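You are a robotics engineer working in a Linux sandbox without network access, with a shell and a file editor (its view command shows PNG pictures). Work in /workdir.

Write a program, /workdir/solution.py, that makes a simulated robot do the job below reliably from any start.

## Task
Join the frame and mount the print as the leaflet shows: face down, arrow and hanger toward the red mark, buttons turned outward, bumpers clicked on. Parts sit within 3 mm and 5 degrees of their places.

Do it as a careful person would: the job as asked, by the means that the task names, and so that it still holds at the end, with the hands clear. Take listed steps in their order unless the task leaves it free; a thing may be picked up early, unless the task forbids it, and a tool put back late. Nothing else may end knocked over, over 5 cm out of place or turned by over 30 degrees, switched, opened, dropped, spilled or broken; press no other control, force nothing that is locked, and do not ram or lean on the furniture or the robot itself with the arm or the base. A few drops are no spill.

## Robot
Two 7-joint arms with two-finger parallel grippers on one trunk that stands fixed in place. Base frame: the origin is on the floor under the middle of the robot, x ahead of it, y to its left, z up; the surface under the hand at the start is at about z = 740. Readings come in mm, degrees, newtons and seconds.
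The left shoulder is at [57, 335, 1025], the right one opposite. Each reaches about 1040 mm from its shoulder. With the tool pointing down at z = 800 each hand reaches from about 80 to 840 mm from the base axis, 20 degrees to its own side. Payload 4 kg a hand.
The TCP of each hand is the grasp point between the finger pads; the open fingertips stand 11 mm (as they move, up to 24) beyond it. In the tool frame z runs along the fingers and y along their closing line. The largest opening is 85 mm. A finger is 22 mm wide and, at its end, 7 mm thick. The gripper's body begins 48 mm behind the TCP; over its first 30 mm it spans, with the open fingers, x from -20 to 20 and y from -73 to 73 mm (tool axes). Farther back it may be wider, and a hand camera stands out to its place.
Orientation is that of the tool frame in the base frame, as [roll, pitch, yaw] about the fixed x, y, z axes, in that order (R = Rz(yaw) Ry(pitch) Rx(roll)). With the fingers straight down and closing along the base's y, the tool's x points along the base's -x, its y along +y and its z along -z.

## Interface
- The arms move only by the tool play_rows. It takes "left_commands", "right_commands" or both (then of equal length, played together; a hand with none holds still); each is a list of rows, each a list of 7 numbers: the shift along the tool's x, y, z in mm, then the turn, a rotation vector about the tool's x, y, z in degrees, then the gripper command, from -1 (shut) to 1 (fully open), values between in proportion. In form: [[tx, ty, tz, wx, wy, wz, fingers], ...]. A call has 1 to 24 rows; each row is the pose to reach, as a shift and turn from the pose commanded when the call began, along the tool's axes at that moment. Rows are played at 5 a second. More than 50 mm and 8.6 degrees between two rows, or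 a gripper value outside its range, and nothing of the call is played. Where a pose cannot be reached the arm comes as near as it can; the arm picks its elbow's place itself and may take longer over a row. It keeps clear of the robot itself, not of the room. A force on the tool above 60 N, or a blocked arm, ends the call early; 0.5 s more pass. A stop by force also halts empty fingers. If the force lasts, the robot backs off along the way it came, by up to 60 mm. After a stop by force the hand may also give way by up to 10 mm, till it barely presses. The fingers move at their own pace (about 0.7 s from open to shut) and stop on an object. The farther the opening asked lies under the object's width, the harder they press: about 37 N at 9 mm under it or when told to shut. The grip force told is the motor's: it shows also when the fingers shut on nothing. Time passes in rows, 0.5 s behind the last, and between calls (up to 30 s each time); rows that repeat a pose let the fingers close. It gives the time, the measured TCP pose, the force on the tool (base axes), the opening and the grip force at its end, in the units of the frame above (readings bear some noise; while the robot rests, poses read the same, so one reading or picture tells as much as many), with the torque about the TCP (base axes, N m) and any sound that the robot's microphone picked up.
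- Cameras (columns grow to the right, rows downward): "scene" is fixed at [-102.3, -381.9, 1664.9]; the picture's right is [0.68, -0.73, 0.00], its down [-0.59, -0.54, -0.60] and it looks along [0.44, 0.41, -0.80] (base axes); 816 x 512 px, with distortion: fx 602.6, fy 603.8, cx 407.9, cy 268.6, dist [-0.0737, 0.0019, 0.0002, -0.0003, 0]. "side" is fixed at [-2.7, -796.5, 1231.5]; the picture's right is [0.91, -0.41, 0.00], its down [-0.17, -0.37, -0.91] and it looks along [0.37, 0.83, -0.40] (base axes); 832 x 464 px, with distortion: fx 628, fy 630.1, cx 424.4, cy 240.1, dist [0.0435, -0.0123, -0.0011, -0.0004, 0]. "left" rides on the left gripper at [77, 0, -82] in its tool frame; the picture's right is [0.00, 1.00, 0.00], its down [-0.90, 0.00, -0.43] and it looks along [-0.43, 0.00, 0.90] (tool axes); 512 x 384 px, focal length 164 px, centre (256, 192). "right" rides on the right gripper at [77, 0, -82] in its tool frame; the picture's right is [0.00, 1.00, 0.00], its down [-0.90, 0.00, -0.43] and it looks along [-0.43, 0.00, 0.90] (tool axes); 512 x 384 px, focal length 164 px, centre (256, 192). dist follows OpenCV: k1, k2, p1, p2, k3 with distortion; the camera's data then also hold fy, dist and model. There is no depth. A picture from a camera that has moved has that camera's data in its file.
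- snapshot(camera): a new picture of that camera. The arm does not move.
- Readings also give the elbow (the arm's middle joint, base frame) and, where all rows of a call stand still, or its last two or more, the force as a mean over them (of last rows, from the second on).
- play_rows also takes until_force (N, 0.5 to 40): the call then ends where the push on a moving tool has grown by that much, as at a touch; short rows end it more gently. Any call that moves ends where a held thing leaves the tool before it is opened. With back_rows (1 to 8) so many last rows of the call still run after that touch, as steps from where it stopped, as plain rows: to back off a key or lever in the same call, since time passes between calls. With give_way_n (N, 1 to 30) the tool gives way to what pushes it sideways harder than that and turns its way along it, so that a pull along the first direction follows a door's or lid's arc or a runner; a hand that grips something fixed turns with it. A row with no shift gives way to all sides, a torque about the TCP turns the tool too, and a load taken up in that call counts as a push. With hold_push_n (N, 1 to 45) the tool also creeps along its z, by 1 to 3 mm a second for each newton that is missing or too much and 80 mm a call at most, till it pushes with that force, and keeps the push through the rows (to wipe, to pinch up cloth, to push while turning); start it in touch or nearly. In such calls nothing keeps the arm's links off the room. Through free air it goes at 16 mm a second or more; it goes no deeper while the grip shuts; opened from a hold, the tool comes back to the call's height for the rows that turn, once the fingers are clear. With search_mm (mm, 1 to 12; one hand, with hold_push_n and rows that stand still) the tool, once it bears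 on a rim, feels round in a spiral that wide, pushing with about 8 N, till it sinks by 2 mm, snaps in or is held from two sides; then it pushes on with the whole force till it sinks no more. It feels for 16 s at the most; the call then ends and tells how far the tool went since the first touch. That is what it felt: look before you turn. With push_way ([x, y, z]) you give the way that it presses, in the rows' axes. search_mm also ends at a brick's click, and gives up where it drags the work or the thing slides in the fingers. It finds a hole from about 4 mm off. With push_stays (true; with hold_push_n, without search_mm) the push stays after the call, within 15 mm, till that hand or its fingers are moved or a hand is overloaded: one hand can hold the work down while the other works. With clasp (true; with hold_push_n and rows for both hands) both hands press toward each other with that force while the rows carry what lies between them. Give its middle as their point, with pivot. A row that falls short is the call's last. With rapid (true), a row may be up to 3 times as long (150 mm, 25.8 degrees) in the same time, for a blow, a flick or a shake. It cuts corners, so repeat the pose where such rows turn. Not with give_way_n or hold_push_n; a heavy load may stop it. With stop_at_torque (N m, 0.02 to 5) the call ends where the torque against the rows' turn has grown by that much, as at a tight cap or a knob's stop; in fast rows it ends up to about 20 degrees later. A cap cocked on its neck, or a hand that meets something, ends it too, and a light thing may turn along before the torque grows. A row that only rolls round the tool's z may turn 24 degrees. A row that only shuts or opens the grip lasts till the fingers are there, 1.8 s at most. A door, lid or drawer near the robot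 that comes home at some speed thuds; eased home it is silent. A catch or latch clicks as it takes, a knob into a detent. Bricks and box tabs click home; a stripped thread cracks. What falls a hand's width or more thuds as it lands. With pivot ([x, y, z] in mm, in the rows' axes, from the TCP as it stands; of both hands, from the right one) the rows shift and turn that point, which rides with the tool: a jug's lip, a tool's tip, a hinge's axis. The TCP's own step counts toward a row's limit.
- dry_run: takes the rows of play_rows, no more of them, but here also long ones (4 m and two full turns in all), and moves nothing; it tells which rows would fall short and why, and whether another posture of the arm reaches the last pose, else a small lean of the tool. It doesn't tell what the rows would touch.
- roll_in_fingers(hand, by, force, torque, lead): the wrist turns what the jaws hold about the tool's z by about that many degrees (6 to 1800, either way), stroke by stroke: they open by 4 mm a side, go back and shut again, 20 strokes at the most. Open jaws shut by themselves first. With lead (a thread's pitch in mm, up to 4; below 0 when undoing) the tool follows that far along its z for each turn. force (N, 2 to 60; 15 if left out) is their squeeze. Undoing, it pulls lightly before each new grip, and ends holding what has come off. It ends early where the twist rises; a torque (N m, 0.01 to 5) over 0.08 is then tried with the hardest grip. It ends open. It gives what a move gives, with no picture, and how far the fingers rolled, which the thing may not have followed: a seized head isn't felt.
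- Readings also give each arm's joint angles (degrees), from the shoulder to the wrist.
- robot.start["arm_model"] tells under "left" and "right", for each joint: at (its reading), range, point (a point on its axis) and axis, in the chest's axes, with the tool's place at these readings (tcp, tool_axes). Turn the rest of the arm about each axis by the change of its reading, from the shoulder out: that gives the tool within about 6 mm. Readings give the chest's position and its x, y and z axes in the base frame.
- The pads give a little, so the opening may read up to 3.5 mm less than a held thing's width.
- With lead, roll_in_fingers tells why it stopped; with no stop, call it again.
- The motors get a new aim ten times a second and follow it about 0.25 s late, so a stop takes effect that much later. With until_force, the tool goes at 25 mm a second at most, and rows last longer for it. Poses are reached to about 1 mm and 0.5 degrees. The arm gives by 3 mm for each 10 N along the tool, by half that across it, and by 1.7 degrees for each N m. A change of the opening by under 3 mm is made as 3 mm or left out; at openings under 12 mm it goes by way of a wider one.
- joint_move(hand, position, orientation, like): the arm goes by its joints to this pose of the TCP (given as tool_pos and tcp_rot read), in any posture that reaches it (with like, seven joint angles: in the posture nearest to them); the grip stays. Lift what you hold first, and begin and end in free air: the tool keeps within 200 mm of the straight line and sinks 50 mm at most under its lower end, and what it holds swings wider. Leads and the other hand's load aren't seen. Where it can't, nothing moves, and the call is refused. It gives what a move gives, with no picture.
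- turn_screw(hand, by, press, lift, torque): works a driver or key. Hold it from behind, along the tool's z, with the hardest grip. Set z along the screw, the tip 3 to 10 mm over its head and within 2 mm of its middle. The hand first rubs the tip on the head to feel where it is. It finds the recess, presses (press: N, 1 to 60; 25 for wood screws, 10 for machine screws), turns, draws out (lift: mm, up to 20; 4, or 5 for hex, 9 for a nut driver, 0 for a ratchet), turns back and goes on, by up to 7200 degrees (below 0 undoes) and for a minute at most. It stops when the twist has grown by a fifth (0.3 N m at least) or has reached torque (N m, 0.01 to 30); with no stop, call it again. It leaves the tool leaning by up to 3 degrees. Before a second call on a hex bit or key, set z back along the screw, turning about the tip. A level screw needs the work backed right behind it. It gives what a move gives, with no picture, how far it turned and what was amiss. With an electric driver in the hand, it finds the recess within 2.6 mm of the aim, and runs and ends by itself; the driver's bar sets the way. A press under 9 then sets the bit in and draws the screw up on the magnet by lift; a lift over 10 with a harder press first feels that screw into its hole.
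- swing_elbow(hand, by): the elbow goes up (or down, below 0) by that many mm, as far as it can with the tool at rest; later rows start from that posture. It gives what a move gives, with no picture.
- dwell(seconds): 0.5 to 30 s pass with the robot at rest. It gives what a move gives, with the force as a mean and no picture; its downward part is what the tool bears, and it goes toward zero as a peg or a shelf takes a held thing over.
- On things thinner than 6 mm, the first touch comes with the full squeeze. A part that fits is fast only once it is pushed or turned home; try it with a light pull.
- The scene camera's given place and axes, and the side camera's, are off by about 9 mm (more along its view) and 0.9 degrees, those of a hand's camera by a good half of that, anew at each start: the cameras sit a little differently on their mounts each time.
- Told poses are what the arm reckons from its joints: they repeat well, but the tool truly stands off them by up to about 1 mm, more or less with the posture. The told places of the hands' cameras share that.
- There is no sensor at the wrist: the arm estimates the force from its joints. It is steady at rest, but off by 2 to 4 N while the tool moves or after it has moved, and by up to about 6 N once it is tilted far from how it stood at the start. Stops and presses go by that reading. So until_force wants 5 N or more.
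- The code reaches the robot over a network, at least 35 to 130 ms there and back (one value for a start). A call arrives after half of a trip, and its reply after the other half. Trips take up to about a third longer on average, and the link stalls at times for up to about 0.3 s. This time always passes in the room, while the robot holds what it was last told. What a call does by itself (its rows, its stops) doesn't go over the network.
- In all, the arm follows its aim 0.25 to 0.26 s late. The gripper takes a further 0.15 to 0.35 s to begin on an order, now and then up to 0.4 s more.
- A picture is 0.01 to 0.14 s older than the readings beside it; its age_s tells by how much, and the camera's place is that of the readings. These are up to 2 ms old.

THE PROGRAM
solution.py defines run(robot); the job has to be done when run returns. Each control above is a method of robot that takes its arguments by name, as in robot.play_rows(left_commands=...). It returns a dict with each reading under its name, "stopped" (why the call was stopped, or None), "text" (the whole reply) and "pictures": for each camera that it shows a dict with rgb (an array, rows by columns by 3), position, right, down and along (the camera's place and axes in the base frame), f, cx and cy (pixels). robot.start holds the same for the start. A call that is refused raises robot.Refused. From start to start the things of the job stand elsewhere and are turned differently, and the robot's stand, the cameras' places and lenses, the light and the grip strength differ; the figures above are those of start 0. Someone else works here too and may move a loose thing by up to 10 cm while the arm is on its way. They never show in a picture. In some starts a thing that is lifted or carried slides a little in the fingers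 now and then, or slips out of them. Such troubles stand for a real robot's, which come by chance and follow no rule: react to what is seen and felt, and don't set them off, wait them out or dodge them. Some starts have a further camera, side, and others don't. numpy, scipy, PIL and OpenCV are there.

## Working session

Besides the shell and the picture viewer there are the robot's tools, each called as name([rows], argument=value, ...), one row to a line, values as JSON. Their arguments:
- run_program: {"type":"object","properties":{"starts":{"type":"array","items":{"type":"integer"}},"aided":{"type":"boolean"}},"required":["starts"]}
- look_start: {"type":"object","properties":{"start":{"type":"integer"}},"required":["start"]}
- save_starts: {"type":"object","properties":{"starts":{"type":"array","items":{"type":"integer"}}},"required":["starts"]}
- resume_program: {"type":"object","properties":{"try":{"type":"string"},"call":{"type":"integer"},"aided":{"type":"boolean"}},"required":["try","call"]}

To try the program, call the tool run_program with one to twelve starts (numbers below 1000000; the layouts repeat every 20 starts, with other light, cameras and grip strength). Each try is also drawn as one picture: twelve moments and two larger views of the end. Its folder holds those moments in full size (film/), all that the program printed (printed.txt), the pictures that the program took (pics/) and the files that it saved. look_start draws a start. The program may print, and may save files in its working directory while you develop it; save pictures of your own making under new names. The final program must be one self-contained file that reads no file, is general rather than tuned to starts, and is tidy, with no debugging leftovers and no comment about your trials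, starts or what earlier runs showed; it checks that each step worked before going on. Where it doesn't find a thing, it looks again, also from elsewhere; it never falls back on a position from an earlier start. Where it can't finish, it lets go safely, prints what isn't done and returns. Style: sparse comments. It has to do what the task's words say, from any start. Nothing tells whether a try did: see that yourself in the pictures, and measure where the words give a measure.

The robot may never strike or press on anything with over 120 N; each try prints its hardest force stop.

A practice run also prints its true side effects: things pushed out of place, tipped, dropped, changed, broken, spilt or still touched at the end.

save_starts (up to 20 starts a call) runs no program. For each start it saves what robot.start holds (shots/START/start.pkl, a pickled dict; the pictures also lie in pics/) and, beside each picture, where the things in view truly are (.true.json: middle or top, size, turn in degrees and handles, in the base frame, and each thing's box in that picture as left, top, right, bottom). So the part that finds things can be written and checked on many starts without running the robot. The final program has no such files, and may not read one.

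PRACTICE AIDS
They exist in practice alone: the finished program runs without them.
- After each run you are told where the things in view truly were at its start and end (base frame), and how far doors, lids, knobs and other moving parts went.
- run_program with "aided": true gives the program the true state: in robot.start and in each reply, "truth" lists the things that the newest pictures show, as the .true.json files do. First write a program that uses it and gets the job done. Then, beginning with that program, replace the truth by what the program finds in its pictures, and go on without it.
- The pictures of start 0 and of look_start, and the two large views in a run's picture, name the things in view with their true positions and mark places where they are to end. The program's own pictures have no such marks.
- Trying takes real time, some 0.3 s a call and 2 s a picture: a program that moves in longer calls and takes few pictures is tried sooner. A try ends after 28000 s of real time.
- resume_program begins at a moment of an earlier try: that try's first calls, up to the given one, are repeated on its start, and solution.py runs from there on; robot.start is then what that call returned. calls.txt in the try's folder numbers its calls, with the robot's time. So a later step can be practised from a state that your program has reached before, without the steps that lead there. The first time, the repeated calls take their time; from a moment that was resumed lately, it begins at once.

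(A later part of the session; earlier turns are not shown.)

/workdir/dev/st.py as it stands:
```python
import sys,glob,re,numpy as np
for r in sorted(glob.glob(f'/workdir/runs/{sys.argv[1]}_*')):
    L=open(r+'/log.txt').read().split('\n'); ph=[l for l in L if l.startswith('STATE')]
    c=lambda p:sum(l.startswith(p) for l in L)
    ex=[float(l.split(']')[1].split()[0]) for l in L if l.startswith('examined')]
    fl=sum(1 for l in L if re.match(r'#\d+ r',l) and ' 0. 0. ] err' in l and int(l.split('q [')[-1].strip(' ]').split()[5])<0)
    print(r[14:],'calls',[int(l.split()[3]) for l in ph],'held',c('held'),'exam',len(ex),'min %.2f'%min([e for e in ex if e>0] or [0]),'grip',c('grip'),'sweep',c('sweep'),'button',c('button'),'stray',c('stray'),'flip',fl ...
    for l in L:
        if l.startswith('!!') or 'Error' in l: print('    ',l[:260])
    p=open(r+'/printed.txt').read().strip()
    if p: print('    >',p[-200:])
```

```bash
cd /workdir; python3 dev/st.py 047 | cut -c1-230; for s in 35 55 47 54 52; do echo "=== $s"; grep -B7 -A3 '^!!' runs/047_start$s/log.txt | tail -11 | cut -c1-250; done
```

```text
047_start35 calls [69, 199, 538, 580, 619] held 4 exam 7 min 0.85 grip 7 sweep 0 button 0 stray 0 flip 0 short 0
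     !! l [ 424.9 393.97 1025.67 90.01 0. 0. ] pose [ 424.81 394.07 1025.5 89.9 -0.2 -0.2 ] Upset('the left hand was stopped: stopped in row 4 (left hand): the held thing left the tool; the commanded pose is now the measured one')
    > stopped in row 4 (left hand): the held thing left the tool; the commanded pose is now the measured one. Not done: laying in the print, laying in the back, turning the buttons, clicking on the bumpers.
047_start41 calls [69, 176, 409, 518, 557, 610, 649, 749, 831] held 4 exam 7 min 0.86 grip 7 sweep 5 button 12 stray 0 flip 0 short 0
047_start42 calls [69, 176, 423, 465, 504, 557, 596, 699, 785] held 4 exam 8 min 0.84 grip 8 sweep 0 button 12 stray 0 flip 0 short 0
047_start44 calls [69, 180, 419, 459, 499, 552, 591, 708, 813] held 4 exam 7 min 0.74 grip 7 sweep 0 button 13 stray 0 flip 0 short 0
047_start47 calls [69, 213, 452] held 4 exam 4 min 0.88 grip 4 sweep 0 button 0 stray 1 flip 0 short 0
     !! r [466.89 -30.4 830. -89.94 0. 0. ] pose [ 379.6 -211.6 829.3 -109.7 -0.13 -0.06] Upset('the right hand was stopped: stopped in row 4 (right hand): the held thing left the tool; the commanded pose is now the measured one')
     !! r [302.4 194.34 855. -89.97 90. 0.05] pose [314.2 172.9 856. -90.34 89.77 -1.41] Upset('the right hand was stopped: stopped in row 5 (right hand): the arm was blocked (upper arm on something outside); the commanded pose is
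    > thing outside); the commanded pose is now the measured one. Not done: laying in the acrylic, laying in the mount, laying in the print, laying in the back, turning the buttons, clicking on the bumpers.
047_start48 calls [69, 201, 605, 647, 686, 739, 778, 886, 970] held 4 exam 13 min 0.76 grip 12 sweep 0 button 12 stray 0 flip 0 short 0
     !! l [387.97 255.41 808.15 225.3 1.64 11.89] pose [390.88 254.31 816.9 225.39 1.41 11.88] Upset('the left hand was stopped: stopped in row 4 (left hand): the held thing left the tool; the commanded pose is now the measured on
     !! l [388.32 255.88 816.84 225.29 1.64 11.89] pose [390.98 254.61 822.6 225.39 1.27 11.87] Upset('the left hand met something')
047_start50 calls [69, 179, 490, 532, 571, 624, 663, 768] held 4 exam 8 min 0.83 grip 8 sweep 0 button 12 stray 0 flip 0 short 0
    > Stopped, as the jig was not found again. Not done: clicking on the bumpers.
047_start52 calls [69, 179, 449] held 4 exam 5 min 0.82 grip 5 sweep 0 button 0 stray 0 flip 0 short 0
     !! r [ 505.37 44.35 835. -180.03 0. 0. ] pose [ 505.6 40.8 836.2 -180.1 -0. -0.1] Upset('the right hand was stopped: stopped in row 1 (right hand): the held thing left the tool; the commanded pose is now the measured one')
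    >  left the tool; the commanded pose is now the measured one. Not done: laying in the acrylic, laying in the mount, laying in the print, laying in the back, turning the buttons, clicking on the bumpers.
047_start53 calls [69, 178, 434, 475, 514, 691, 730, 832, 940] held 4 exam 8 min 0.67 grip 8 sweep 9 button 12 stray 0 flip 0 short 0
047_start54 calls [69, 179, 396] held 4 exam 4 min 0.74 grip 4 sweep 0 button 0 stray 0 flip 0 short 0
     !! r [303.19 165.71 855. -89.77 90. 0.36] pose [302.8 165.6 855.9 -89.17 89.75 0.63] Upset('the right hand was stopped: stopped in row 2 (right hand): the arm was blocked (upper arm on something outside); the commanded pose i
    > thing outside); the commanded pose is now the measured one. Not done: laying in the acrylic, laying in the mount, laying in the print, laying in the back, turning the buttons, clicking on the bumpers.
047_start55 calls [69, 204, 528, 570, 609] held 4 exam 7 min 0.81 grip 7 sweep 0 button 0 stray 0 flip 0 short 0
     !! l [ 424.7 396.35 1025.67 90.1 0. 0. ] pose [ 424.29 396.03 1008.9 90.1 0.1 -0.1 ] Upset('the left hand was stopped: stopped in row 4 (left hand): the held thing left the tool; the commanded pose is now the measured one')
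    > stopped in row 4 (left hand): the held thing left the tool; the commanded pose is now the measured one. Not done: laying in the print, laying in the back, turning the buttons, clicking on the bumpers.
047_start56 calls [69, 184, 411, 452, 491, 544, 582, 688, 770] held 4 exam 7 min 0.77 grip 7 sweep 0 button 12 stray 0 flip 0 short 0
=== 35
VIEW 75 right [418.69 79.24 878.76 -90.4 0.1 -0.3 ]
jig [ 0.06 0.12 0. -0.04] 0.9473684210526315
#623 r [418.39 99.43 930. -89.99 0. 0. ] err [ 0.61 -0.63 -1. -0.31 -0.1 0. ] gap 84.8 F [-0.2 0.7 1.7] T [-0.17 0.12 0.03] q [ 42 40 -14 71 10 70 33]
#624 l [424.9 393.97 960. 90.01 0. 0. ] err [-0.39 -0.8 -0. -0.11 -0.2 0. ] gap 26.0 F [ 0.3 3. -0.5] T [-0.4 0.05 0.19] q [-30 16 -25 107 8 59 92]
#625 l [424.9 393.97 920.67 90.01 0. 0. ] err [-0.49 -0.7 -0.28 -0.11 -0.2 0. ] gap 26.0 F [-0.6 2. 0.7] T [ 0.04 -0.12 0.1 ] q [-29 19 -24 111 10 52 90]
#626 l [424.9 393.97 885.67 90.01 -0. 0. ] err [-0.19 -0.1 0.52 -0.11 -0.2 0. ] gap 26.0 F [0.1 1.7 0.5] T [-0.15 -0.05 0.09] {'until_force': 7} q [-28 23 -23 114 12 46 88]
#627 l [424.9 393.97 885.67 90.01 -0. 0. ] err [-0.59 -0. 0.42 -0.11 -0.2 0.3 ] gap 1.3 F [-1. 1.5 0.2] T [-0.12 0.24 0.18] {'bears': True} q [-28 23 -23 114 12 46 88]
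!! l [ 424.9 393.97 1025.67 90.01 0. 0. ] pose [ 424.81 394.07 1025.5 89.9 -0.2 -0.2 ] Upset('the left hand was stopped: stopped in row 4 (left hand): the held thing left the tool; the commanded pose is now the measured one')
#629 r [418.39 99.43 940. -89.99 0. 0. ] err [ 1.41 -0.33 0.2 -0.31 -0.1 0. ] gap 84.8 F [ 0.9 -0.5 -0.3] T [ 0.06 0.24 -0.08] q [ 42 40 -14 70 10 72 33]
#630 r [ 420. -430. 1070. -90. 0. 0.] err [-1.5 -0.3 0.6 -0.4 0. 0. ] gap 84.8 F [ 1. -0.4 0.7] T [ 0.14 0.36 -0.13] q [-16 9 -1 92 0 79 105]
#631 l [ 424.81 394.07 1025.5 89.9 -0.2 -0.2 ] err [ 0. 0. 0.1 -0. 0. 0.2] gap 26.0 F [ 0.3 1.4 -1. ] T [-0.07 0. 0.18] {'bears': True} q [-32 12 -26 98 5 71 95]
=== 55
VIEW 74 right [418.34 81.84 879.17 -90.1 0.1 -0.4 ]
jig [ 0.21 0.24 0. -0.04] 0.9703703703703703
#613 r [418.72 101.29 930. -89.9 0. 0. ] err [-0.92 0.31 0.4 0.2 0. -0.3 ] gap 85.1 F [-1.9 -0.8 -2.3] T [ 0.06 -0.04 0.02] q [ 42 40 -16 71 11 70 32]
#614 l [424.7 396.35 960. 90.1 0. 0. ] err [ 0.59 -0.62 -0.9 -0.1 0.2 0.1 ] gap 25.9 F [ 0.4 -0.4 -0.4] T [ 0.27 -0.05 0.16] q [-32 16 -28 107 9 59 91]
#615 l [424.7 396.35 920.67 90.1 0. 0. ] err [-0.71 0.28 -0.58 -0.1 0.1 0.1 ] gap 25.9 F [ 0.8 0.6 -0.7] T [0.02 0.09 0.1 ] q [-31 20 -27 111 11 52 89]
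#616 l [424.7 396.35 885.67 90.1 0. -0. ] err [-0.11 0.18 -0.58 -0.1 0.1 0.1 ] gap 25.9 F [0.4 0.6 0.4] T [0.02 0. 0.22] {'until_force': 7} q [-30 23 -26 114 14 46 86]
#617 l [424.7 396.35 885.67 90.1 0. -0. ] err [-0.61 0.18 -0.48 0. 0.1 0.4 ] gap 1.3 F [-0.7 0.6 0.2] T [0.01 0.24 0.22] {'bears': True} q [-30 23 -25 114 14 46 86]
!! l [ 424.7 396.35 1025.67 90.1 0. 0. ] pose [ 424.29 396.03 1008.9 90.1 0.1 -0.1 ] Upset('the left hand was stopped: stopped in row 4 (left hand): the held thing left the tool; the commanded pose is now the measured one')
#619 r [418.72 101.29 940. -89.9 0. 0. ] err [-0.62 -0.39 -0.2 0.2 0. -0.3 ] gap 85.1 F [-1.1 -1.3 -2.2] T [ 0.14 0.03 -0.07] q [ 42 40 -16 70 11 71 32]
#620 r [ 420. -430. 1070. -90. 0. 0.] err [ 0.8 0.6 -0.1 0.3 -0.2 -0.4] gap 85.1 F [-0.7 -2.3 -1.4] T [0.24 0.15 0.05] q [-18 9 -3 92 0 78 105]
#621 l [ 424.29 396.03 1008.9 90.1 0.1 -0.1 ] err [ 0. 0. 0. 0. -0. 0.2] gap 25.9 F [ 1.2 1.2 -1. ] T [-0.01 0.12 -0.02] {'bears': True} q [-34 13 -28 101 7 68 93]
=== 47
#454 r [466.84 -20.21 905. -89.76 0. 0. ] err [-0.34 -0.39 0.2 0.06 0.1 -0.2 ] gap 85.2 F [ 1.1 -1.3 0.9] T [ 0.23 0.06 -0.11] q [ 30 35 -11 85 8 60 47]
#455 r [466.84 -20.21 880. -89.76 0. 0. ] err [-0.04 0.31 -0.5 -0.14 0.1 0. ] gap 85.2 F [ 0.9 -1.9 2.8] T [0.15 0.25 0.13] q [ 30 37 -11 87 8 56 46]
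VIEW 57 right [467.18 -20.06 879.26 -89.9 0.1 -0.1 ]
jig [ 0.81 -1.03 0. -0.2 ] 0.968503937007874
#458 r [467.57 -1.25 930. -89.97 0. 0. ] err [ 0.03 -0.25 0.6 0.07 0.1 -0.1 ] gap 85.2 F [-0.8 -1.8 1.3] T [ 0.12 -0.08 0.06] q [ 32 35 -12 80 7 65 46]
#459 r [302.43 149.34 915. -89.97 90. 0.05] err [ 0.27 -0.34 -0. 0.07 -0. 0.11] gap 25.5 F [ 0.4 -0.9 2.8] T [-0.49 0.25 -0.12] q [-15 112 -79 130 11 -26 104]
#460 r [302.42 164.34 855. -89.97 90. 0.05] err [ 0.08 0.46 1.6 1.06 -0.1 0.58] gap 25.5 F [ 1.9 -1.4 2.2] T [-0.3 0.28 0.07] ['the right upper arm leant on something, up to 27 N'] q [-16 120 -76 124 16 -21 108]
!! r [302.4 194.34 855. -89.97 90. 0.05] pose [314.2 172.9 856. -90.34 89.77 -1.41] Upset('the right hand was stopped: stopped in row 5 (right hand): the arm was blocked (upper arm on something outside); the commanded pose is now the measured one')
#462 r [314.2 172.9 940. -90.34 0. 0. ] err [-0.6 0.2 0.6 0.04 0.1 0.1 ] gap 25.5 F [-0.9 -0.1 1.6] T [-0.05 -0.07 -0.04] ['hardest press of base, trunk or arm so far: 61 N'] q [70 39 13 70 -9 72 33]
#463 r [ 420. -430. 1070. -90. 0. 0.] err [-0.4 -0.2 0.2 -0.2 -0.1 -0.1] gap 25.5 F [ 0.7 -0.2 2. ] T [0.02 0.12 0.03] ['hardest press of base, trunk or arm so far: 61 N'] q [ 17 10 39 94 -6 79 113]
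#464 l [ 419.86 430.61 1069.82 90.09 0.03 0.06] err [-0.52 0.14 -0.22 0.11 0.17 0.04] gap 26.0 F [ 0.1 0.5 -0.5] T [-0.05 0.07 -0.11] {'bears': True} ['hardest press of base, trunk or arm so far: 61 N'] q [-38 11 -27 92 5 79 100]
=== 54
#397 r [ 550.4 -105.6 905. -134.76 0. 0. ] err [-0.1 -0.4 -0.1 -0.24 0.07 -0.21] gap 84.7 F [ 0.2 -1.9 1.6] T [0.39 0.06 0.09] q [24 38 -1 79 1 63 20]
#398 r [468.99 -19.82 905. -89.76 0. 0. ] err [-0.69 -0.18 -0.6 0.16 0.1 0. ] gap 84.7 F [-1.5 -1.4 1.8] T [ 0.32 -0.19 -0.05] q [ 29 36 -14 85 9 61 46]
#399 r [468.99 -19.82 880. -89.76 0. 0. ] err [ 0.11 0.02 0.6 0.06 -0.2 -0. ] gap 84.7 F [-1.5 0.2 2.6] T [ 0.05 -0.29 0. ] q [ 29 38 -13 86 10 58 45]
VIEW 51 right [469.31 -19.53 879.6 -89.7 -0.3 -0. ]
jig [ 0.52 0.44 0. -0.01] 0.9242424242424242
#402 r [469.43 0.62 930. -89.77 0. 0. ] err [-0.33 0.08 -0.1 0.07 -0.3 -0. ] gap 84.7 F [ 1.4 -1.1 1.6] T [ 0.38 0.14 -0.07] q [ 31 36 -14 79 9 66 44]
#403 r [303.25 150.71 915. -89.77 90. 0.36] err [ 0.05 0.29 -0.1 0.07 -0. 0.11] gap 26.0 F [ 0.8 -2.1 1.3] T [-0.11 -0.32 -0.03] q [-15 111 -80 130 11 -26 104]
!! r [303.19 165.71 855. -89.77 90. 0.36] pose [302.8 165.6 855.9 -89.17 89.75 0.63] Upset('the right hand was stopped: stopped in row 2 (right hand): the arm was blocked (upper arm on something outside); the commanded pose is now the measured one')
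#405 r [302.8 165.6 940. -89.17 0. 0. ] err [ 0.4 -1.1 -1. 0.07 -0.1 0.1 ] gap 26.0 F [-0.6 -0.6 1.3] T [ 0.28 -0.23 -0.03] ['the right upper arm leant on something, up to 9 N'] q [ 76 38 22 73 -14 71 38]
#406 r [ 420. -430. 1070. -90. 0. 0.] err [0.9 0.7 0.5 0.1 0.1 0.2] gap 26.0 F [ 0. -2.8 1.2] T [ 0.45 -0.11 -0.15] q [ 24 11 49 93 -8 80 116]
#407 l [ 420.98 430.17 1070.09 89.94 -0.03 0. ] err [ 0.54 -0.31 -0.29 -0.04 0.03 -0. ] gap 26.0 F [-0.6 -0.5 2.8] T [ 0.09 -0.01 -0.05] {'bears': True} q [ -1 9 17 93 -3 79 109]
=== 52
#472 r [ 505.36 29.03 833.67 -180.03 58. -0.04] err [-0.86 -0.63 -0.07 -0.17 -0. -0.17] gap 40.0 F [-2.5 2. -2.4] T [ 0.22 -0.33 -0.26] {'bears': True} q [-20 68 -54 104 -32 17 26]
#473 r [ 505.36 29.96 819.09 -180.03 48. -0.03] err [-0.66 -0.26 -0.19 -0.25 0.1 0.01] gap 40.0 F [-1.4 3.2 -3.7] T [ 0. -0.26 -0.03] {'bears': True} q [-11 59 -44 102 -32 18 18]
#474 r [ 505.36 34.84 810.8 -180.03 30. -0.02] err [-0.06 -0.24 -0.6 -0.07 -0.1 -0.03] gap 40.0 F [-2.9 -0.6 -1.2] T [ 0.24 -0.42 -0.37] {'bears': True} q [ 12 47 -20 96 -26 28 -3]
#475 r [ 505.37 38.78 804.89 -180.03 15. -0.01] err [ 0.93 -3.38 4.2 0.05 1.3 -0.09] gap 43.1 F [-3.5 -6.2 5.8] T [ 0.6 -0.23 0.09] {'bears': True} q [ 29 45 -4 88 -17 39 -19]
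#476 r [ 505.37 40.35 804.74 -180.03 0. 0. ] err [ 2.73 -2.75 9.36 0.34 2.7 -0.09] gap 45.9 F [-2.8 -8.8 12.5] T [1.36 0.05 0.23] {'bears': True} q [ 42 48 6 77 -9 53 -32]
#477 r [ 505.37 40.35 801.74 -180.03 0. 0. ] err [ 2.53 -2.85 11.26 0.34 3.1 -0.18] gap 45.9 F [ -5. -10.9 13.5] T [ 1.68 -0.06 0.34] {'bears': True} q [ 41 48 6 78 -9 53 -32]
#478 r [ 505.37 44.35 801.74 -180.03 0. 0. ] err [ 2.93 -6.75 11.06 0.34 3.1 -0.18] gap 45.9 F [ -4.2 -17.3 15.1] T [1.77 0.08 0.36] {'bears': True} q [ 41 48 6 78 -9 53 -32]
!! r [ 505.37 44.35 835. -180.03 0. 0. ] pose [ 505.6 40.8 836.2 -180.1 -0. -0.1] Upset('the right hand was stopped: stopped in row 1 (right hand): the held thing left the tool; the commanded pose is now the measured one')
#480 r [ 505.6 40.8 940. -180.1 0. 0. ] err [ 0.4 -0.5 -0.1 -0.1 -0. -0.1] gap 40.0 F [-0.3 0.3 -0.4] T [ 0.06 -0.14 -0.03] q [ 44 41 9 66 -6 73 -36]
#481 r [ 420. -430. 1070. -90. 0. 0.] err [-1.6 0.4 1.4 0. -0.2 -0.1] gap 40.0 F [-0.6 2.6 -1.5] T [-0.38 -0.07 -0.06] q [-40 11 -30 92 6 79 100]
#482 l [ 419.03 429.65 1070.76 90.06 0.03 0. ] err [-0.84 -1.62 0.54 0.14 -0.03 -0. ] gap 26.0 F [-0.2 0.4 -2. ] T [-0.01 -0.17 -0.19] {'bears': True} q [-14 9 1 92 0 79 105]
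```

```bash
cd /workdir; cut -c1-200 runs/047_start50/log.txt | awk '/STATE 2/{p=1} p' | sed 's/ q \[.*//' | tail -42
```

```text
#796 l [453.12 136.46 796.66 135.15 0. 0. ] err [-0.34 0.02 2.93 0.15 -0.14 0.14] gap 23.0 F [-2.2 0. 1. ] T [-0.27 0.14 0.13] {'bears': True}
#797 l [453.12 136.46 828. 135.15 0. 0. ] err [ 0.16 0.32 0.6 0.15 -0.07 -0.07] gap 23.0 F [-0.7 -0.7 -0.6] T [ 0.07 -0.04 -0.04]
#798 l [468.07 156.5 880. 90.15 0. 0. ] err [-0.19 -0.42 0.2 -0.25 -0. -0.2 ] gap 84.6 F [-2.3 -0.4 -1.6] T [ 0.05 -0.13 -0.02]
VIEW 78 left [467.87 155.98 878.9 90. 0. -0.2 ]
jig [ 0.09 -12.89 0. -0.07] 0.5443037974683544
#801 l [453.01 213.46 828. 90.08 0. 0. ] err [-0.43 -0.18 -0. -0.18 -0. -0.2 ] gap 29.6 F [-1.5 -0.3 -0.5] T [ 0.06 -0.13 -0.03]
#802 l [453.01 213.46 823. 90.08 0. 0. ] err [-0.33 -0.18 -0.2 -0.18 -0. -0.1 ] gap 29.6 F [-0.3 2.6 0.5] T [-0.34 0.03 0.07]
VIEW 79 left [452.8 213.08 822. 89.9 -0. -0.2 ]
examined [453.12 136.46 775. 0.15] 0.97404134 [454.58 139.07 775. 4. ] 0
plan 0.02 left [454.58 139.07 800.76 139. -0. -0. ] 22.0 None
#805 l [453.01 213.46 828. 90.08 0. 0. ] err [-0.13 -0.38 -0.1 -0.18 -0. -0.2 ] gap 21.4 F [-0.9 0.3 -0.1] T [-0.07 0.1 0.07]
#806 l [454.58 139.07 855.76 139. 0. 0. ] err [ 0.3 -1.19 0.24 -0.1 0.01 -0.14] gap 21.4 F [-2.6 0.1 -1. ] T [-0.02 -0.08 -0.11]
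VIEW 80 left [454.96 138.01 854.83 138.8 -0.13 -0.15]
pinch [454.58 139.07 800.76 139. -0. -0. ] 22.0 seen [454.98 138.5 775. 4. ] [ 0.4 -0.57 0. 0. ] 1.0
#809 l [454.98 138.5 820.76 139. 0. 0. ] err [ 0.4 0.08 -0.46 -0.2 -0.07 -0.08] gap 21.4 F [-1.8 -0.1 -0.3] T [-0.14 -0.16 0.05]
#810 l [454.98 138.5 800.76 139. 0. 0. ] err [ 0. 0.18 1.84 -0.1 -0.05 -0.36] gap 21.8 F [-2. 0.5 5. ] T [ 0.14 -0.06 0.14] {'until_force': 7}
#811 l [454.98 138.5 800.76 139. 0. 0. ] err [ 1.7 1.18 2.24 0. -0.12 -0.29] gap 13.7 F [1.6 1.5 5.3] T [-0.06 0.24 0.1 ] {'bears': True}
grip [ 0.51 0. -28. 0. ] 13.7
#812 l [454.98 138.5 828. 139. 0. 0. ] err [-0.7 -0.02 -0. -0.1 -0.14 -0.01] gap 13.7 F [2.5 2.1 2.3] T [-0.18 0.64 -0.15]
#813 l [375.78 109.93 828. 135.08 0. 0. ] err [ 0.2 0.35 -0. 0.22 -0.21 -0.07] gap 13.7 F [-1.5 3.1 0.2] T [-0.33 -0.2 -0.02]
#814 l [375.78 109.93 823. 135.08 0. 0. ] err [ 0.3 -0.05 -0.4 0.22 -0.21 0.07] gap 13.7 F [-1.2 1.7 1.4] T [-0.24 -0.11 0.11]
VIEW 81 left [375.95 109.54 821.96 135.3 -0.21 0.07]
#817 l [375.78 109.93 828. 135.08 0. 0. ] err [-0.1 0.25 -0. 0.12 -0.21 0.07] gap 13.7 F [-0.6 0.3 0.8] T [-0.1 -0.07 -0.11]
#818 l [453.2 123.59 828. 135.08 0. 0. ] err [ 0.78 -0.31 -0.5 0.02 0.14 0.14] gap 13.7 F [ 0. 1.1 -0.4] T [-0.27 0.09 0.1 ]
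#819 l [453.2 123.59 817.66 135.08 0. 0. ] err [-0.02 0.09 0.03 0.12 0.21 0.07] gap 13.7 F [-2.9 1.3 1.2] T [-0.19 -0.18 0.18]
#820 l [453.2 123.59 796.66 135.08 0. 0. ] err [-0.22 0.09 6.33 0.12 0.21 0.07] gap 13.7 F [-1.3 -1.2 -0.1] T [ 0.28 -0.03 0.19] {'until_force': 6} TOUCH
#821 l [453.2 123.59 796.66 135.08 0. 0. ] err [-0.22 -0.01 6.33 0.12 0.21 0.07] gap 13.7 F [-1.5 -0.2 -0.9] T [ 0.05 -0.06 0.27] {'until_force': 6} TOUCH
#822 l [452.98 123.58 803. 135.2 0.21 0.07] err [0. 0. 0. 0. 0. 0.] gap 23.0 F [-1.5 -0.1 -1.6] T [ 0.02 -0.06 0.27] {'bears': True}
#823 l [452.98 123.58 828. 135.08 0. 0. ] err [-0.6 -0.7 -0.1 0.02 -0.35 -0.07] gap 23.0 F [-1.4 1. -1.7] T [-0.08 -0.19 -0.04]
#824 l [468.18 143.61 880. 90.08 0. -0. ] err [-0.1 -0.03 0.3 -0.38 -0.3 -0.2 ] gap 84.6 F [0.6 1.6 0.1] T [-0.24 0.18 -0.02]
VIEW 82 left [467.96 143.59 879.43 89.9 -0.2 -0.1 ]
jig [-0.48 14.07 0. 0.17] 0.40145985401459855
#827 l [448.2 123.58 900. 180.08 0. 0. ] err [-0.32 0.4 -0.2 0.12 -0.4 -0. ] gap 84.6 F [-1.7 2. -1.8] T [-0.28 0. 0.04]
VIEW 83 left [447.98 123.55 898.6 180. -0.3 0. ]
jig [-0.34 -1.61 0. 0.13] 0.24603174603174602
#831 l [488.2 123.63 900. 0.08 0. 0. ] err [-0.12 0.05 -0.6 -0.18 -0. -0.1 ] gap 84.6 F [-3.3 0.9 0.9] T [-0.24 -0.33 0.03]
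VIEW 84 left [488.17 123.28 899.47 -0. 0. -0.2 ]
jig [-0.1 -1.65 0. 0.05] 0.2047244094488189
#834 l [488.2 123.63 940. 0.08 0. 0. ] err [-0.22 0.35 0.4 -0.08 -0. -0.3 ] gap 84.6 F [-0.8 2.6 0.3] T [-0.33 -0.08 -0.18]
#835 l [ 420. 430. 1070. 90. 0. 0.] err [ 0.88 -0.02 0.5 -0.1 -0.2 -0.1 ] gap 84.6 F [-3.3 1.7 -1. ] T [-0.28 -0.54 0.06]
#836 l [ 420. 430. 1070. 90. 0. 0.] err [ 0.98 -0.12 0.1 -0.3 -0. -0. ] gap 84.6 F [-3.1 1.7 -1. ] T [-0.27 -0.49 0.07]
#837 r [ 420. -430. 1070. -90. 0. 0.] err [-0.1 0.2 0.2 -0.1 -0.1 -0.1] gap 8.2 F [-0.8 -1.8 0. ] T [ 0.45 -0.2 -0.03]
```

```bash
cd /workdir; wc -l src/*.py; cat src/a_head.py src/b_hand.py
```

```text
   91 src/a_head.py
  157 src/b_hand.py
  151 src/c_view.py
  143 src/d_shapes.py
   55 src/d_sheet.py
  108 src/d_small.py
   28 src/d_space.py
  331 src/e_job.py
  211 src/f_keys.py
  105 src/g_sheets.py
   67 src/h_back.py
   19 src/y_run.py
 1466 total
"""Joins a picture frame face down in its jig and mounts the print. Units: mm, degrees, N."""
from collections import namedtuple
from contextlib import suppress
from functools import cache, cached_property, partial
from itertools import product

import cv2
import numpy as np
from scipy import ndimage
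from scipy.optimize import least_squares
from scipy.spatial.transform import Rotation

TABLE = 740.0
BOARD = TABLE + 12
FLOOR = BOARD + 10
BRACKET = BOARD + 18
TOP = FLOOR + 19
LIP = FLOOR + 5
LONG, SHORT = 119.0, 94.0
BITE = 14.0
DOWN = np.diag([-1.0, 1.0, -1.0])
POSTURE = [-20, 15, -35, 90, 10, 80, 90]
SLACK = np.array([1.2, 1.2, 1.2, 0.4, 0.4, 0.4])


class Trouble(Exception):
    """A step cannot be finished."""


class Upset(Trouble):
    """A move was stopped, or the held thing has left the fingers."""


def turn(v):
    return Rotation.from_rotvec(v, degrees=True).as_matrix()


def rotvec(R):
    return Rotation.from_matrix(R).as_rotvec(degrees=True)


def rz(a):
    c, s = np.cos(np.radians(a)), np.sin(np.radians(a))
    return np.array([[c, -s, 0], [s, c, 0], [0, 0, 1.0]])


def wrap(a, period=360.0):
    return (a + period / 2) % period - period / 2


def axes(pose):
    """A pose is x, y, z, the yaw of the upright tool, and its lean about the base's x and y."""
    return turn([pose[4], pose[5], 0]) @ rz(pose[3]) @ DOWN


def angles(R, near):
    """The yaw and lean of these tool axes, with the yaw next to near."""
    hinge = np.cross([0, 0, -1.0], R[:, 2])
    size = np.linalg.norm(hinge)
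    lean = hinge / max(size, 1e-9) * np.degrees(np.arctan2(size, -R[2, 2]))
    return near + wrap(rotvec(turn(lean).T @ R @ DOWN)[2] - near), lean[:2]


def placed(points, at):
    return np.asarray(points, float) @ rz(at[3]).T + at[:3]


def local(points, at):
    return (np.asarray(points, float) - at[:3]) @ rz(at[3])


def beside(at, x, y, z, yaw=0.0):
    return np.r_[placed([x, y, z], at), at[3] + yaw]


def box(xs, ys, zs):
    return np.array([[x, y, z] for z in zs for x in xs for y in ys], float)


def tip(gap):
    """How far the fingertips stand beyond the TCP at this opening."""
    return 23.8 - 57.15 * (1 - np.sqrt(1 - ((gap / 2 - 4.8) / 57.15) ** 2))


def bearing(a, b):
    return np.degrees(np.arctan2(b[1] - a[1], b[0] - a[0]))


def apart(a, b):
    return np.linalg.norm(np.subtract(a[:2], b[:2]))



class Hand:
    """One arm. want is the pose last asked for, aim the commanded pose as far as it is known, pose the measured one."""

    def __init__(self, robot, name):
        self.robot, self.name, self.side = robot, name, 1 if name == "left" else -1
        model = robot.start["arm_model"][name]
        joints = np.array(model["point"])
        self.shoulder = robot.start["chest position"] + joints[1]
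        self.wrist = np.linalg.norm(model["tcp"] - joints[5])
        self.reach = np.linalg.norm(joints[3] - joints[1]) + np.linalg.norm(joints[5] - joints[3]) - 30
        self.gain, self.mount, self.datum, self.aim = np.ones(3), np.zeros(6), np.zeros(3), np.zeros(6)
        self.heard, self.lost = "", False
        self.read(robot.start)
        self.aim, self.want = self.pose.copy(), self.pose.copy()
        self.opening = min(self.gap, 85.0)

    def read(self, reply):
        R = Rotation.from_euler("xyz", reply[self.name + "_tcp_rot"], degrees=True).as_matrix()
        self.pose = np.r_[reply[self.name + "_tool_pos"] - self.datum, *angles(R, self.aim[3])]
        self.gap, self.elbow = reply[self.name + "_finger_gap"], reply[self.name + "_elbow"][2]
        self.force = np.array(reply[self.name + "_wrist_force"])
        self.heard += "".join(line for line in reply["text"].splitlines() if line.startswith("heard"))

    def rebase(self, by):
        self.datum += by
        for pose in self.want, self.aim, self.pose:
            pose[:3] -= by

    def margin(self, point, lean=(0, 0)):
        """How far the tool at this point is from the ends of the arm's reach."""
        span = np.linalg.norm(point[:3] + self.wrist * turn([*lean[:2], 0])[:, 2] - self.shoulder)
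        return min(self.reach - span, span - 275)

    def nearest(self, point, lean=(0, 0)):
        point = np.array(point[:3], float)
        out = np.r_[(point - self.shoulder)[:2], 0] / apart(point, self.shoulder)
        return min((point + d * out for d in range(-300, 301, 5) if self.margin(point + d * out, lean) >= 0),
                   key=lambda p: apart(p, point), default=point)

    def twist(self, yaw):
        """How far this yaw is from the middle of the wrist's range; 150 can be reached."""
        return abs(yaw - 135 * self.side)

    def yaws(self, yaw, period):
        """The equal yaws that the wrist can take, nearest to the present one first."""
        first = self.want[3] + wrap(yaw - self.want[3], period)
        return sorted((a for a in first + period * np.arange(-6, 7) if self.twist(a) <= 150), key=lambda a: abs(a - self.want[3]))

    def rows(self, poses):
        R, grip = axes(self.aim), float(np.clip(2 * self.opening / 85 - 1, -1, 1))
        return [[*map(float, R.T @ (q[:3] - self.aim[:3])), *map(float, rotvec(R.T @ axes(q))), grip] for q in poses]

    def play(self, poses, bears=False, **how):
        """Goes through the poses; tells whether a touch that was asked for ended it."""
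        while len(poses):
            part, poses = np.array(poses[:20]), poses[20:]
            reply = self.robot.play_rows(**{self.name + "_commands": self.rows(part)}, **how)
            far = np.abs(part[-1] - self.aim).max() > 12
            self.aim = part[-1].copy()
            self.read(reply)
            why, off = reply["stopped"] or "", self.pose - self.aim
            free = not bears and not how
            if free and not why and np.linalg.norm(self.force) > 10 and np.linalg.norm(off[:3]) > 3:
                self.want = self.pose.copy()
                raise Upset(f"the {self.name} hand met something")
            if why or "hold_push_n" in how:
                self.aim = self.pose.copy()
                self.want[:3] = self.pose[:3]
            elif free and (far or np.abs(off).max() > 3):
                self.aim += off - 0.7 * np.clip(off, -SLACK, SLACK)
            self.lost = "left the tool" in why
            if "as was asked" in why and not self.lost:
                return True
            if why:
                self.want = self.pose.copy()
                raise Upset(f"the {self.name} hand was stopped: {why}")
            if np.abs(self.aim - part[-1]).max() > 10:
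                break
        return False

    def go(self, to=None, yaw=None, lean=None, step=40, rate=8, **how):
        """Tells whether it ended at a touch."""
        if to is not None:
            self.want[:3] = to[:3]
        if yaw is not None:
            self.want[3] = yaw
        if lean is not None:
            self.want[4:] = lean
        goal = self.want.copy()
        for last in False, False, True:
            way, before = goal - self.aim, self.pose
            n = max(1, int(np.ceil(max(np.linalg.norm(way[:3]) / step, (abs(way[3]) + np.linalg.norm(way[4:])) / rate))))
            self.want = goal.copy()
            if self.play([self.aim + way * k / n for k in range(1, n + 1)], **how):
                if last or np.linalg.norm((self.pose - before)[:3]) < 2:  # the force reading is noisy: a touch has to repeat
                    return True
            elif how or np.abs(self.pose - goal).max() < 4:
                return False
        raise Trouble(f"the {self.name} hand cannot reach where it was sent")

    def unfold(self):
        """Goes to its side of the board, in a posture that leaves the wrist its whole range."""
        self.want = np.array([420, 430 * self.side, 1070, 90 * self.side, 0, 0], float)
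        euler = Rotation.from_matrix(axes(self.want)).as_euler("xyz", degrees=True)
        reply = self.robot.joint_move(hand=self.name, position=(self.want[:3] + self.datum).tolist(), orientation=euler.tolist(), like=POSTURE)
        self.aim = self.want.copy()
        self.read(reply)
        self.aim = self.pose.copy()

    def lower_elbow(self, z):
        if self.elbow > z + 20:
            self.read(self.robot.swing_elbow(hand=self.name, by=float(z - self.elbow)))

    def height(self, z, **how):
        return self.go([*self.want[:2], z], **how)

    def shift(self, by, **how):
        return self.go(self.want[:3] + by, **how)

    def carry(self, grip, place, tilt=(0, 0), **how):
        """Brings the held thing, which lies at grip from the upright tool, to a place; tilt is about the place's x and y."""
        yaw = self.want[3] + wrap(place[3] - grip[3] - self.want[3])
        lean = rz(place[3])[:, :2] @ tilt
        return self.go(place[:3] - turn(lean) @ rz(yaw) @ grip[:3], yaw, lean[:2], **how)

    def bring(self, point, to, R, **how):
        """Turns the tool to the axes R and takes a point, given in its axes, to a place."""
        return self.go(to[:3] - R @ point, *angles(R, self.want[3]), **how)

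    def stay(self, rows=1, **how):
        return self.play([self.aim] * rows, bears=True, **how)

    def grip(self, opening):
        self.opening = opening
        self.stay()
        return self.gap

    def settle(self, to, yaw=None, within=0.6, tries=3):
        """Goes there and corrects the sideways error that the readings show."""
        self.go(to, yaw)
        for _ in range(tries):
            if apart(self.pose, to) <= within:
                break
            self.shift(np.r_[0.8 * (np.asarray(to[:2]) - self.pose[:2]), 0])

    def let_go(self):
        """Sets down whatever it may hold where it is, and rises."""
        if self.opening == 0 and self.gap > 0.5 and not self.lost:
            self.height(TABLE + 25, step=4, until_force=8)
        self.grip(min(max(self.gap + 14, 26), 85))
        self.height(max(self.want[2] + 30, 850))

    def look(self):
        self.read(self.robot.dwell(seconds=0.5))
        return View(self.robot.snapshot(camera=self.name)["pictures"][self.name], self)
```

```bash
cd /workdir; cat src/g_sheets.py src/y_run.py
```

```text
    def level_tool(self, roll, pitch, bank=0):
        """The tool points along the jig's y, down by pitch; at roll 0 its camera is on top, at 90 toward the red mark."""
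        return rz(self.jig[3]) @ turn([0, bank, 0]) @ turn([90 - pitch, 0, 0]) @ rz(-90 - roll) @ DOWN

    def turn_round(self, x, y, thick):
        """The left hand lifts a sheet out of its rack by the top edge and turns it half round."""
        hand = self.left
        hand.opening = 26
        hand.go(self.at(x, y, 960), self.jig[3] + 90, (0, 0))
        hand.height(BOARD + 145 + tip(2))
        if hand.height(BOARD + 110 + tip(2), step=5, until_force=7) or hand.grip(0) < 0.4 * thick:
            raise Trouble("a sheet was not gripped by its top edge")
        hand.shift([0, 0, 140])
        hand.go(yaw=self.jig[3] + 270)

    def take_sheet(self, x, y, reverse, thick):
        """The right hand takes a sheet by its near edge and brings it over the frame."""
        hand, R, end = self.use(self.right), self.level_tool(0, 0), np.array([0, 0, tip(2) - BITE])
        z = BOARD + 103 + 140 * reverse
        hand.go(self.at(0, 0, 930), self.jig[3] - 90)
        if reverse:
            self.turn_round(x, y, thick)
        hand.opening = 26
        hand.bring(end, self.at(x, y - 135, z + 60), R)
        hand.bring(end, self.at(x, y - 120, z), R)
        if hand.bring(end, self.at(x, y - 90, z), R, step=5, until_force=7) or hand.grip(0) < 0.4 * thick:
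            raise Trouble("a sheet was not gripped by its near edge")
        log('edge', hand.gap)
        if reverse:
            self.left.grip(30)
            self.left.shift([0, 0, 60])
            self.park(self.left)
        hand.height(max(z, 905), step=15)
        hand.go(self.at(max(x, -110), -30, 930))
        hand.lower_elbow(920)  # with a high elbow the wrist would flip over in the roll
        hand.bring(np.zeros(3), self.at(38, -80, 930), self.level_tool(90, 15))

    def lay_sheet(self, thick, level):
        """The far edge goes in first, corner ahead; the lower finger then lets the near edge down like a shoehorn."""
        hand, corner = self.right, np.array([27, 0, tip(2) - BITE + 180])

        def put(x, y, z, bank, **how):
            hand.bring(corner, self.at(x, y, z + thick / 2), self.level_tool(90, 25, bank), **how)
        put(59, 80, TOP + 40, 10)
        put(59, 80, TOP + 8, 10)
        log(things(self))
        put(59, 80, level + 3, 10, step=3, bears=True)
        put(68.5, 80, level + 3, 10, step=2, bears=True)
        put(68, 80, level + 3, 0, rate=2, bears=True)
        put(66, 88, level + 1, 0, step=2, bears=True)
        put(65.5, 88, level - 1.5, 0, step=2, bears=True)
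        hand.grip(40)
        down = -np.sign(axes(hand.want)[2, 1])
        for pitch, slope, depth in (32, 14, 12), (42, 9.5, 12), (60, 7.5, 11), (75, 6.5, 10):
            edge = self.at(38, 88 - 180 * np.cos(np.radians(slope)), LIP + 180 * np.sin(np.radians(slope)) + 1)
            hand.bring([0, 20 * down, tip(40) - depth], edge, self.level_tool(90, pitch), step=5, rate=4, bears=True)
        for y, z in (-93, 2), (-93, -1), (-89, -1):
            hand.bring([0, 20 * down, tip(40)], self.at(38, y, TOP + z), self.level_tool(90, 90), step=1.5, rate=4, bears=True)
        hand.height(835)

    def sweep(self, way, wall):
        """Both fingertips slide inward over one side of the frame, and push a sheet that rides on it into the rebate."""
        side = self.at(0, 0, TOP, way)
        start, end = beside(side, wall + 32, 0, tip(70)), beside(side, wall + 10, 0, 0)
        hand = self.use(self.reaching(start + [0, 0, 20, 0]))
        hand.opening = 70
        self.travel(np.r_[start[:2], start[2] + 16, hand.yaws(side[3], 180)[0], 0, 0])
        hand.height(start[2] - 4, step=3, until_force=6)
        log('sweep', way, hand.pose[2] - start[2])
        hand.go([*end[:2], hand.pose[2] - 0.3], step=3, until_force=12)
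        hand.height(828)

    def lies_flat(self, level):
        hand = self.use(self.right)
        self.travel(np.r_[self.at(0, 0, max(hand.want[2], 828))[:3], hand.yaws(self.jig[3], 90)[0], 0, 0])
        flat = all(self.feel(self.at(x, y, 0), level) < 2.5 for x, y in ((-50, 0), (38, -76)))
        hand.height(835)
        return flat

    def bed_sheet(self, level):
        for way, wall in ((180, 66), (270, 91), (0, 66), (90, 91)) * 3:
            if self.lies_flat(level):
                return
            self.sweep(way, wall)
        raise Trouble("a sheet does not lie flat in the frame")

    def mount_sheet(self, thick):
        self.use(self.right)
        self.sight_jig()
        level = max(self.stack, LIP)
        self.take_sheet(*self.sheets[0], thick)
        self.sheets.pop(0)
        self.lay_sheet(thick, level)
        self.bed_sheet(level + thick)
        self.stack = level + thick

    def mount_print(self):
        self.mount_sheet(1)
        view = self.sight_jig()
        t, seen, grid = view.plan(tints(view), self.at(0, 0, self.stack), (60, 60), 1)
        arrow = grid[seen & (t[..., 1] > 0.6) & (t[..., 2] < 0.3)]
        log('arrow', len(arrow), arrow.mean(0))
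        if len(arrow) < 60 or arrow[:, 0].mean() < 0:
            raise Trouble("the print's arrow is not seen toward the red mark")

def run(robot):
    job = Job(robot)
    steps = [("finding the jig and the sheets", job.survey), ("laying the mouldings", job.lay_frame), ("pressing in the keys", job.join_frame),
             ("laying in the acrylic", partial(job.mount_sheet, 2)), ("laying in the mount", partial(job.mount_sheet, 2)),
             ("laying in the print", job.mount_print), ("laying in the back", partial(job.mount_sheet, 3)),
             ("turning the buttons", job.turn_buttons), ("clicking on the bumpers", job.set_bumpers)]
    try:
        while steps:
            steps[0][1]()
            save(job, len(steps))
            steps.pop(0)
    except (Trouble, robot.Refused) as why:
        print(f"Stopped, as {why}. Not done: {', '.join(name for name, _ in steps)}.")
    for hand in job.hand, job.left, job.right:
        with suppress(Trouble, robot.Refused):
            if steps and hand.opening == 0:
                hand.let_go()
            job.park(hand)
```

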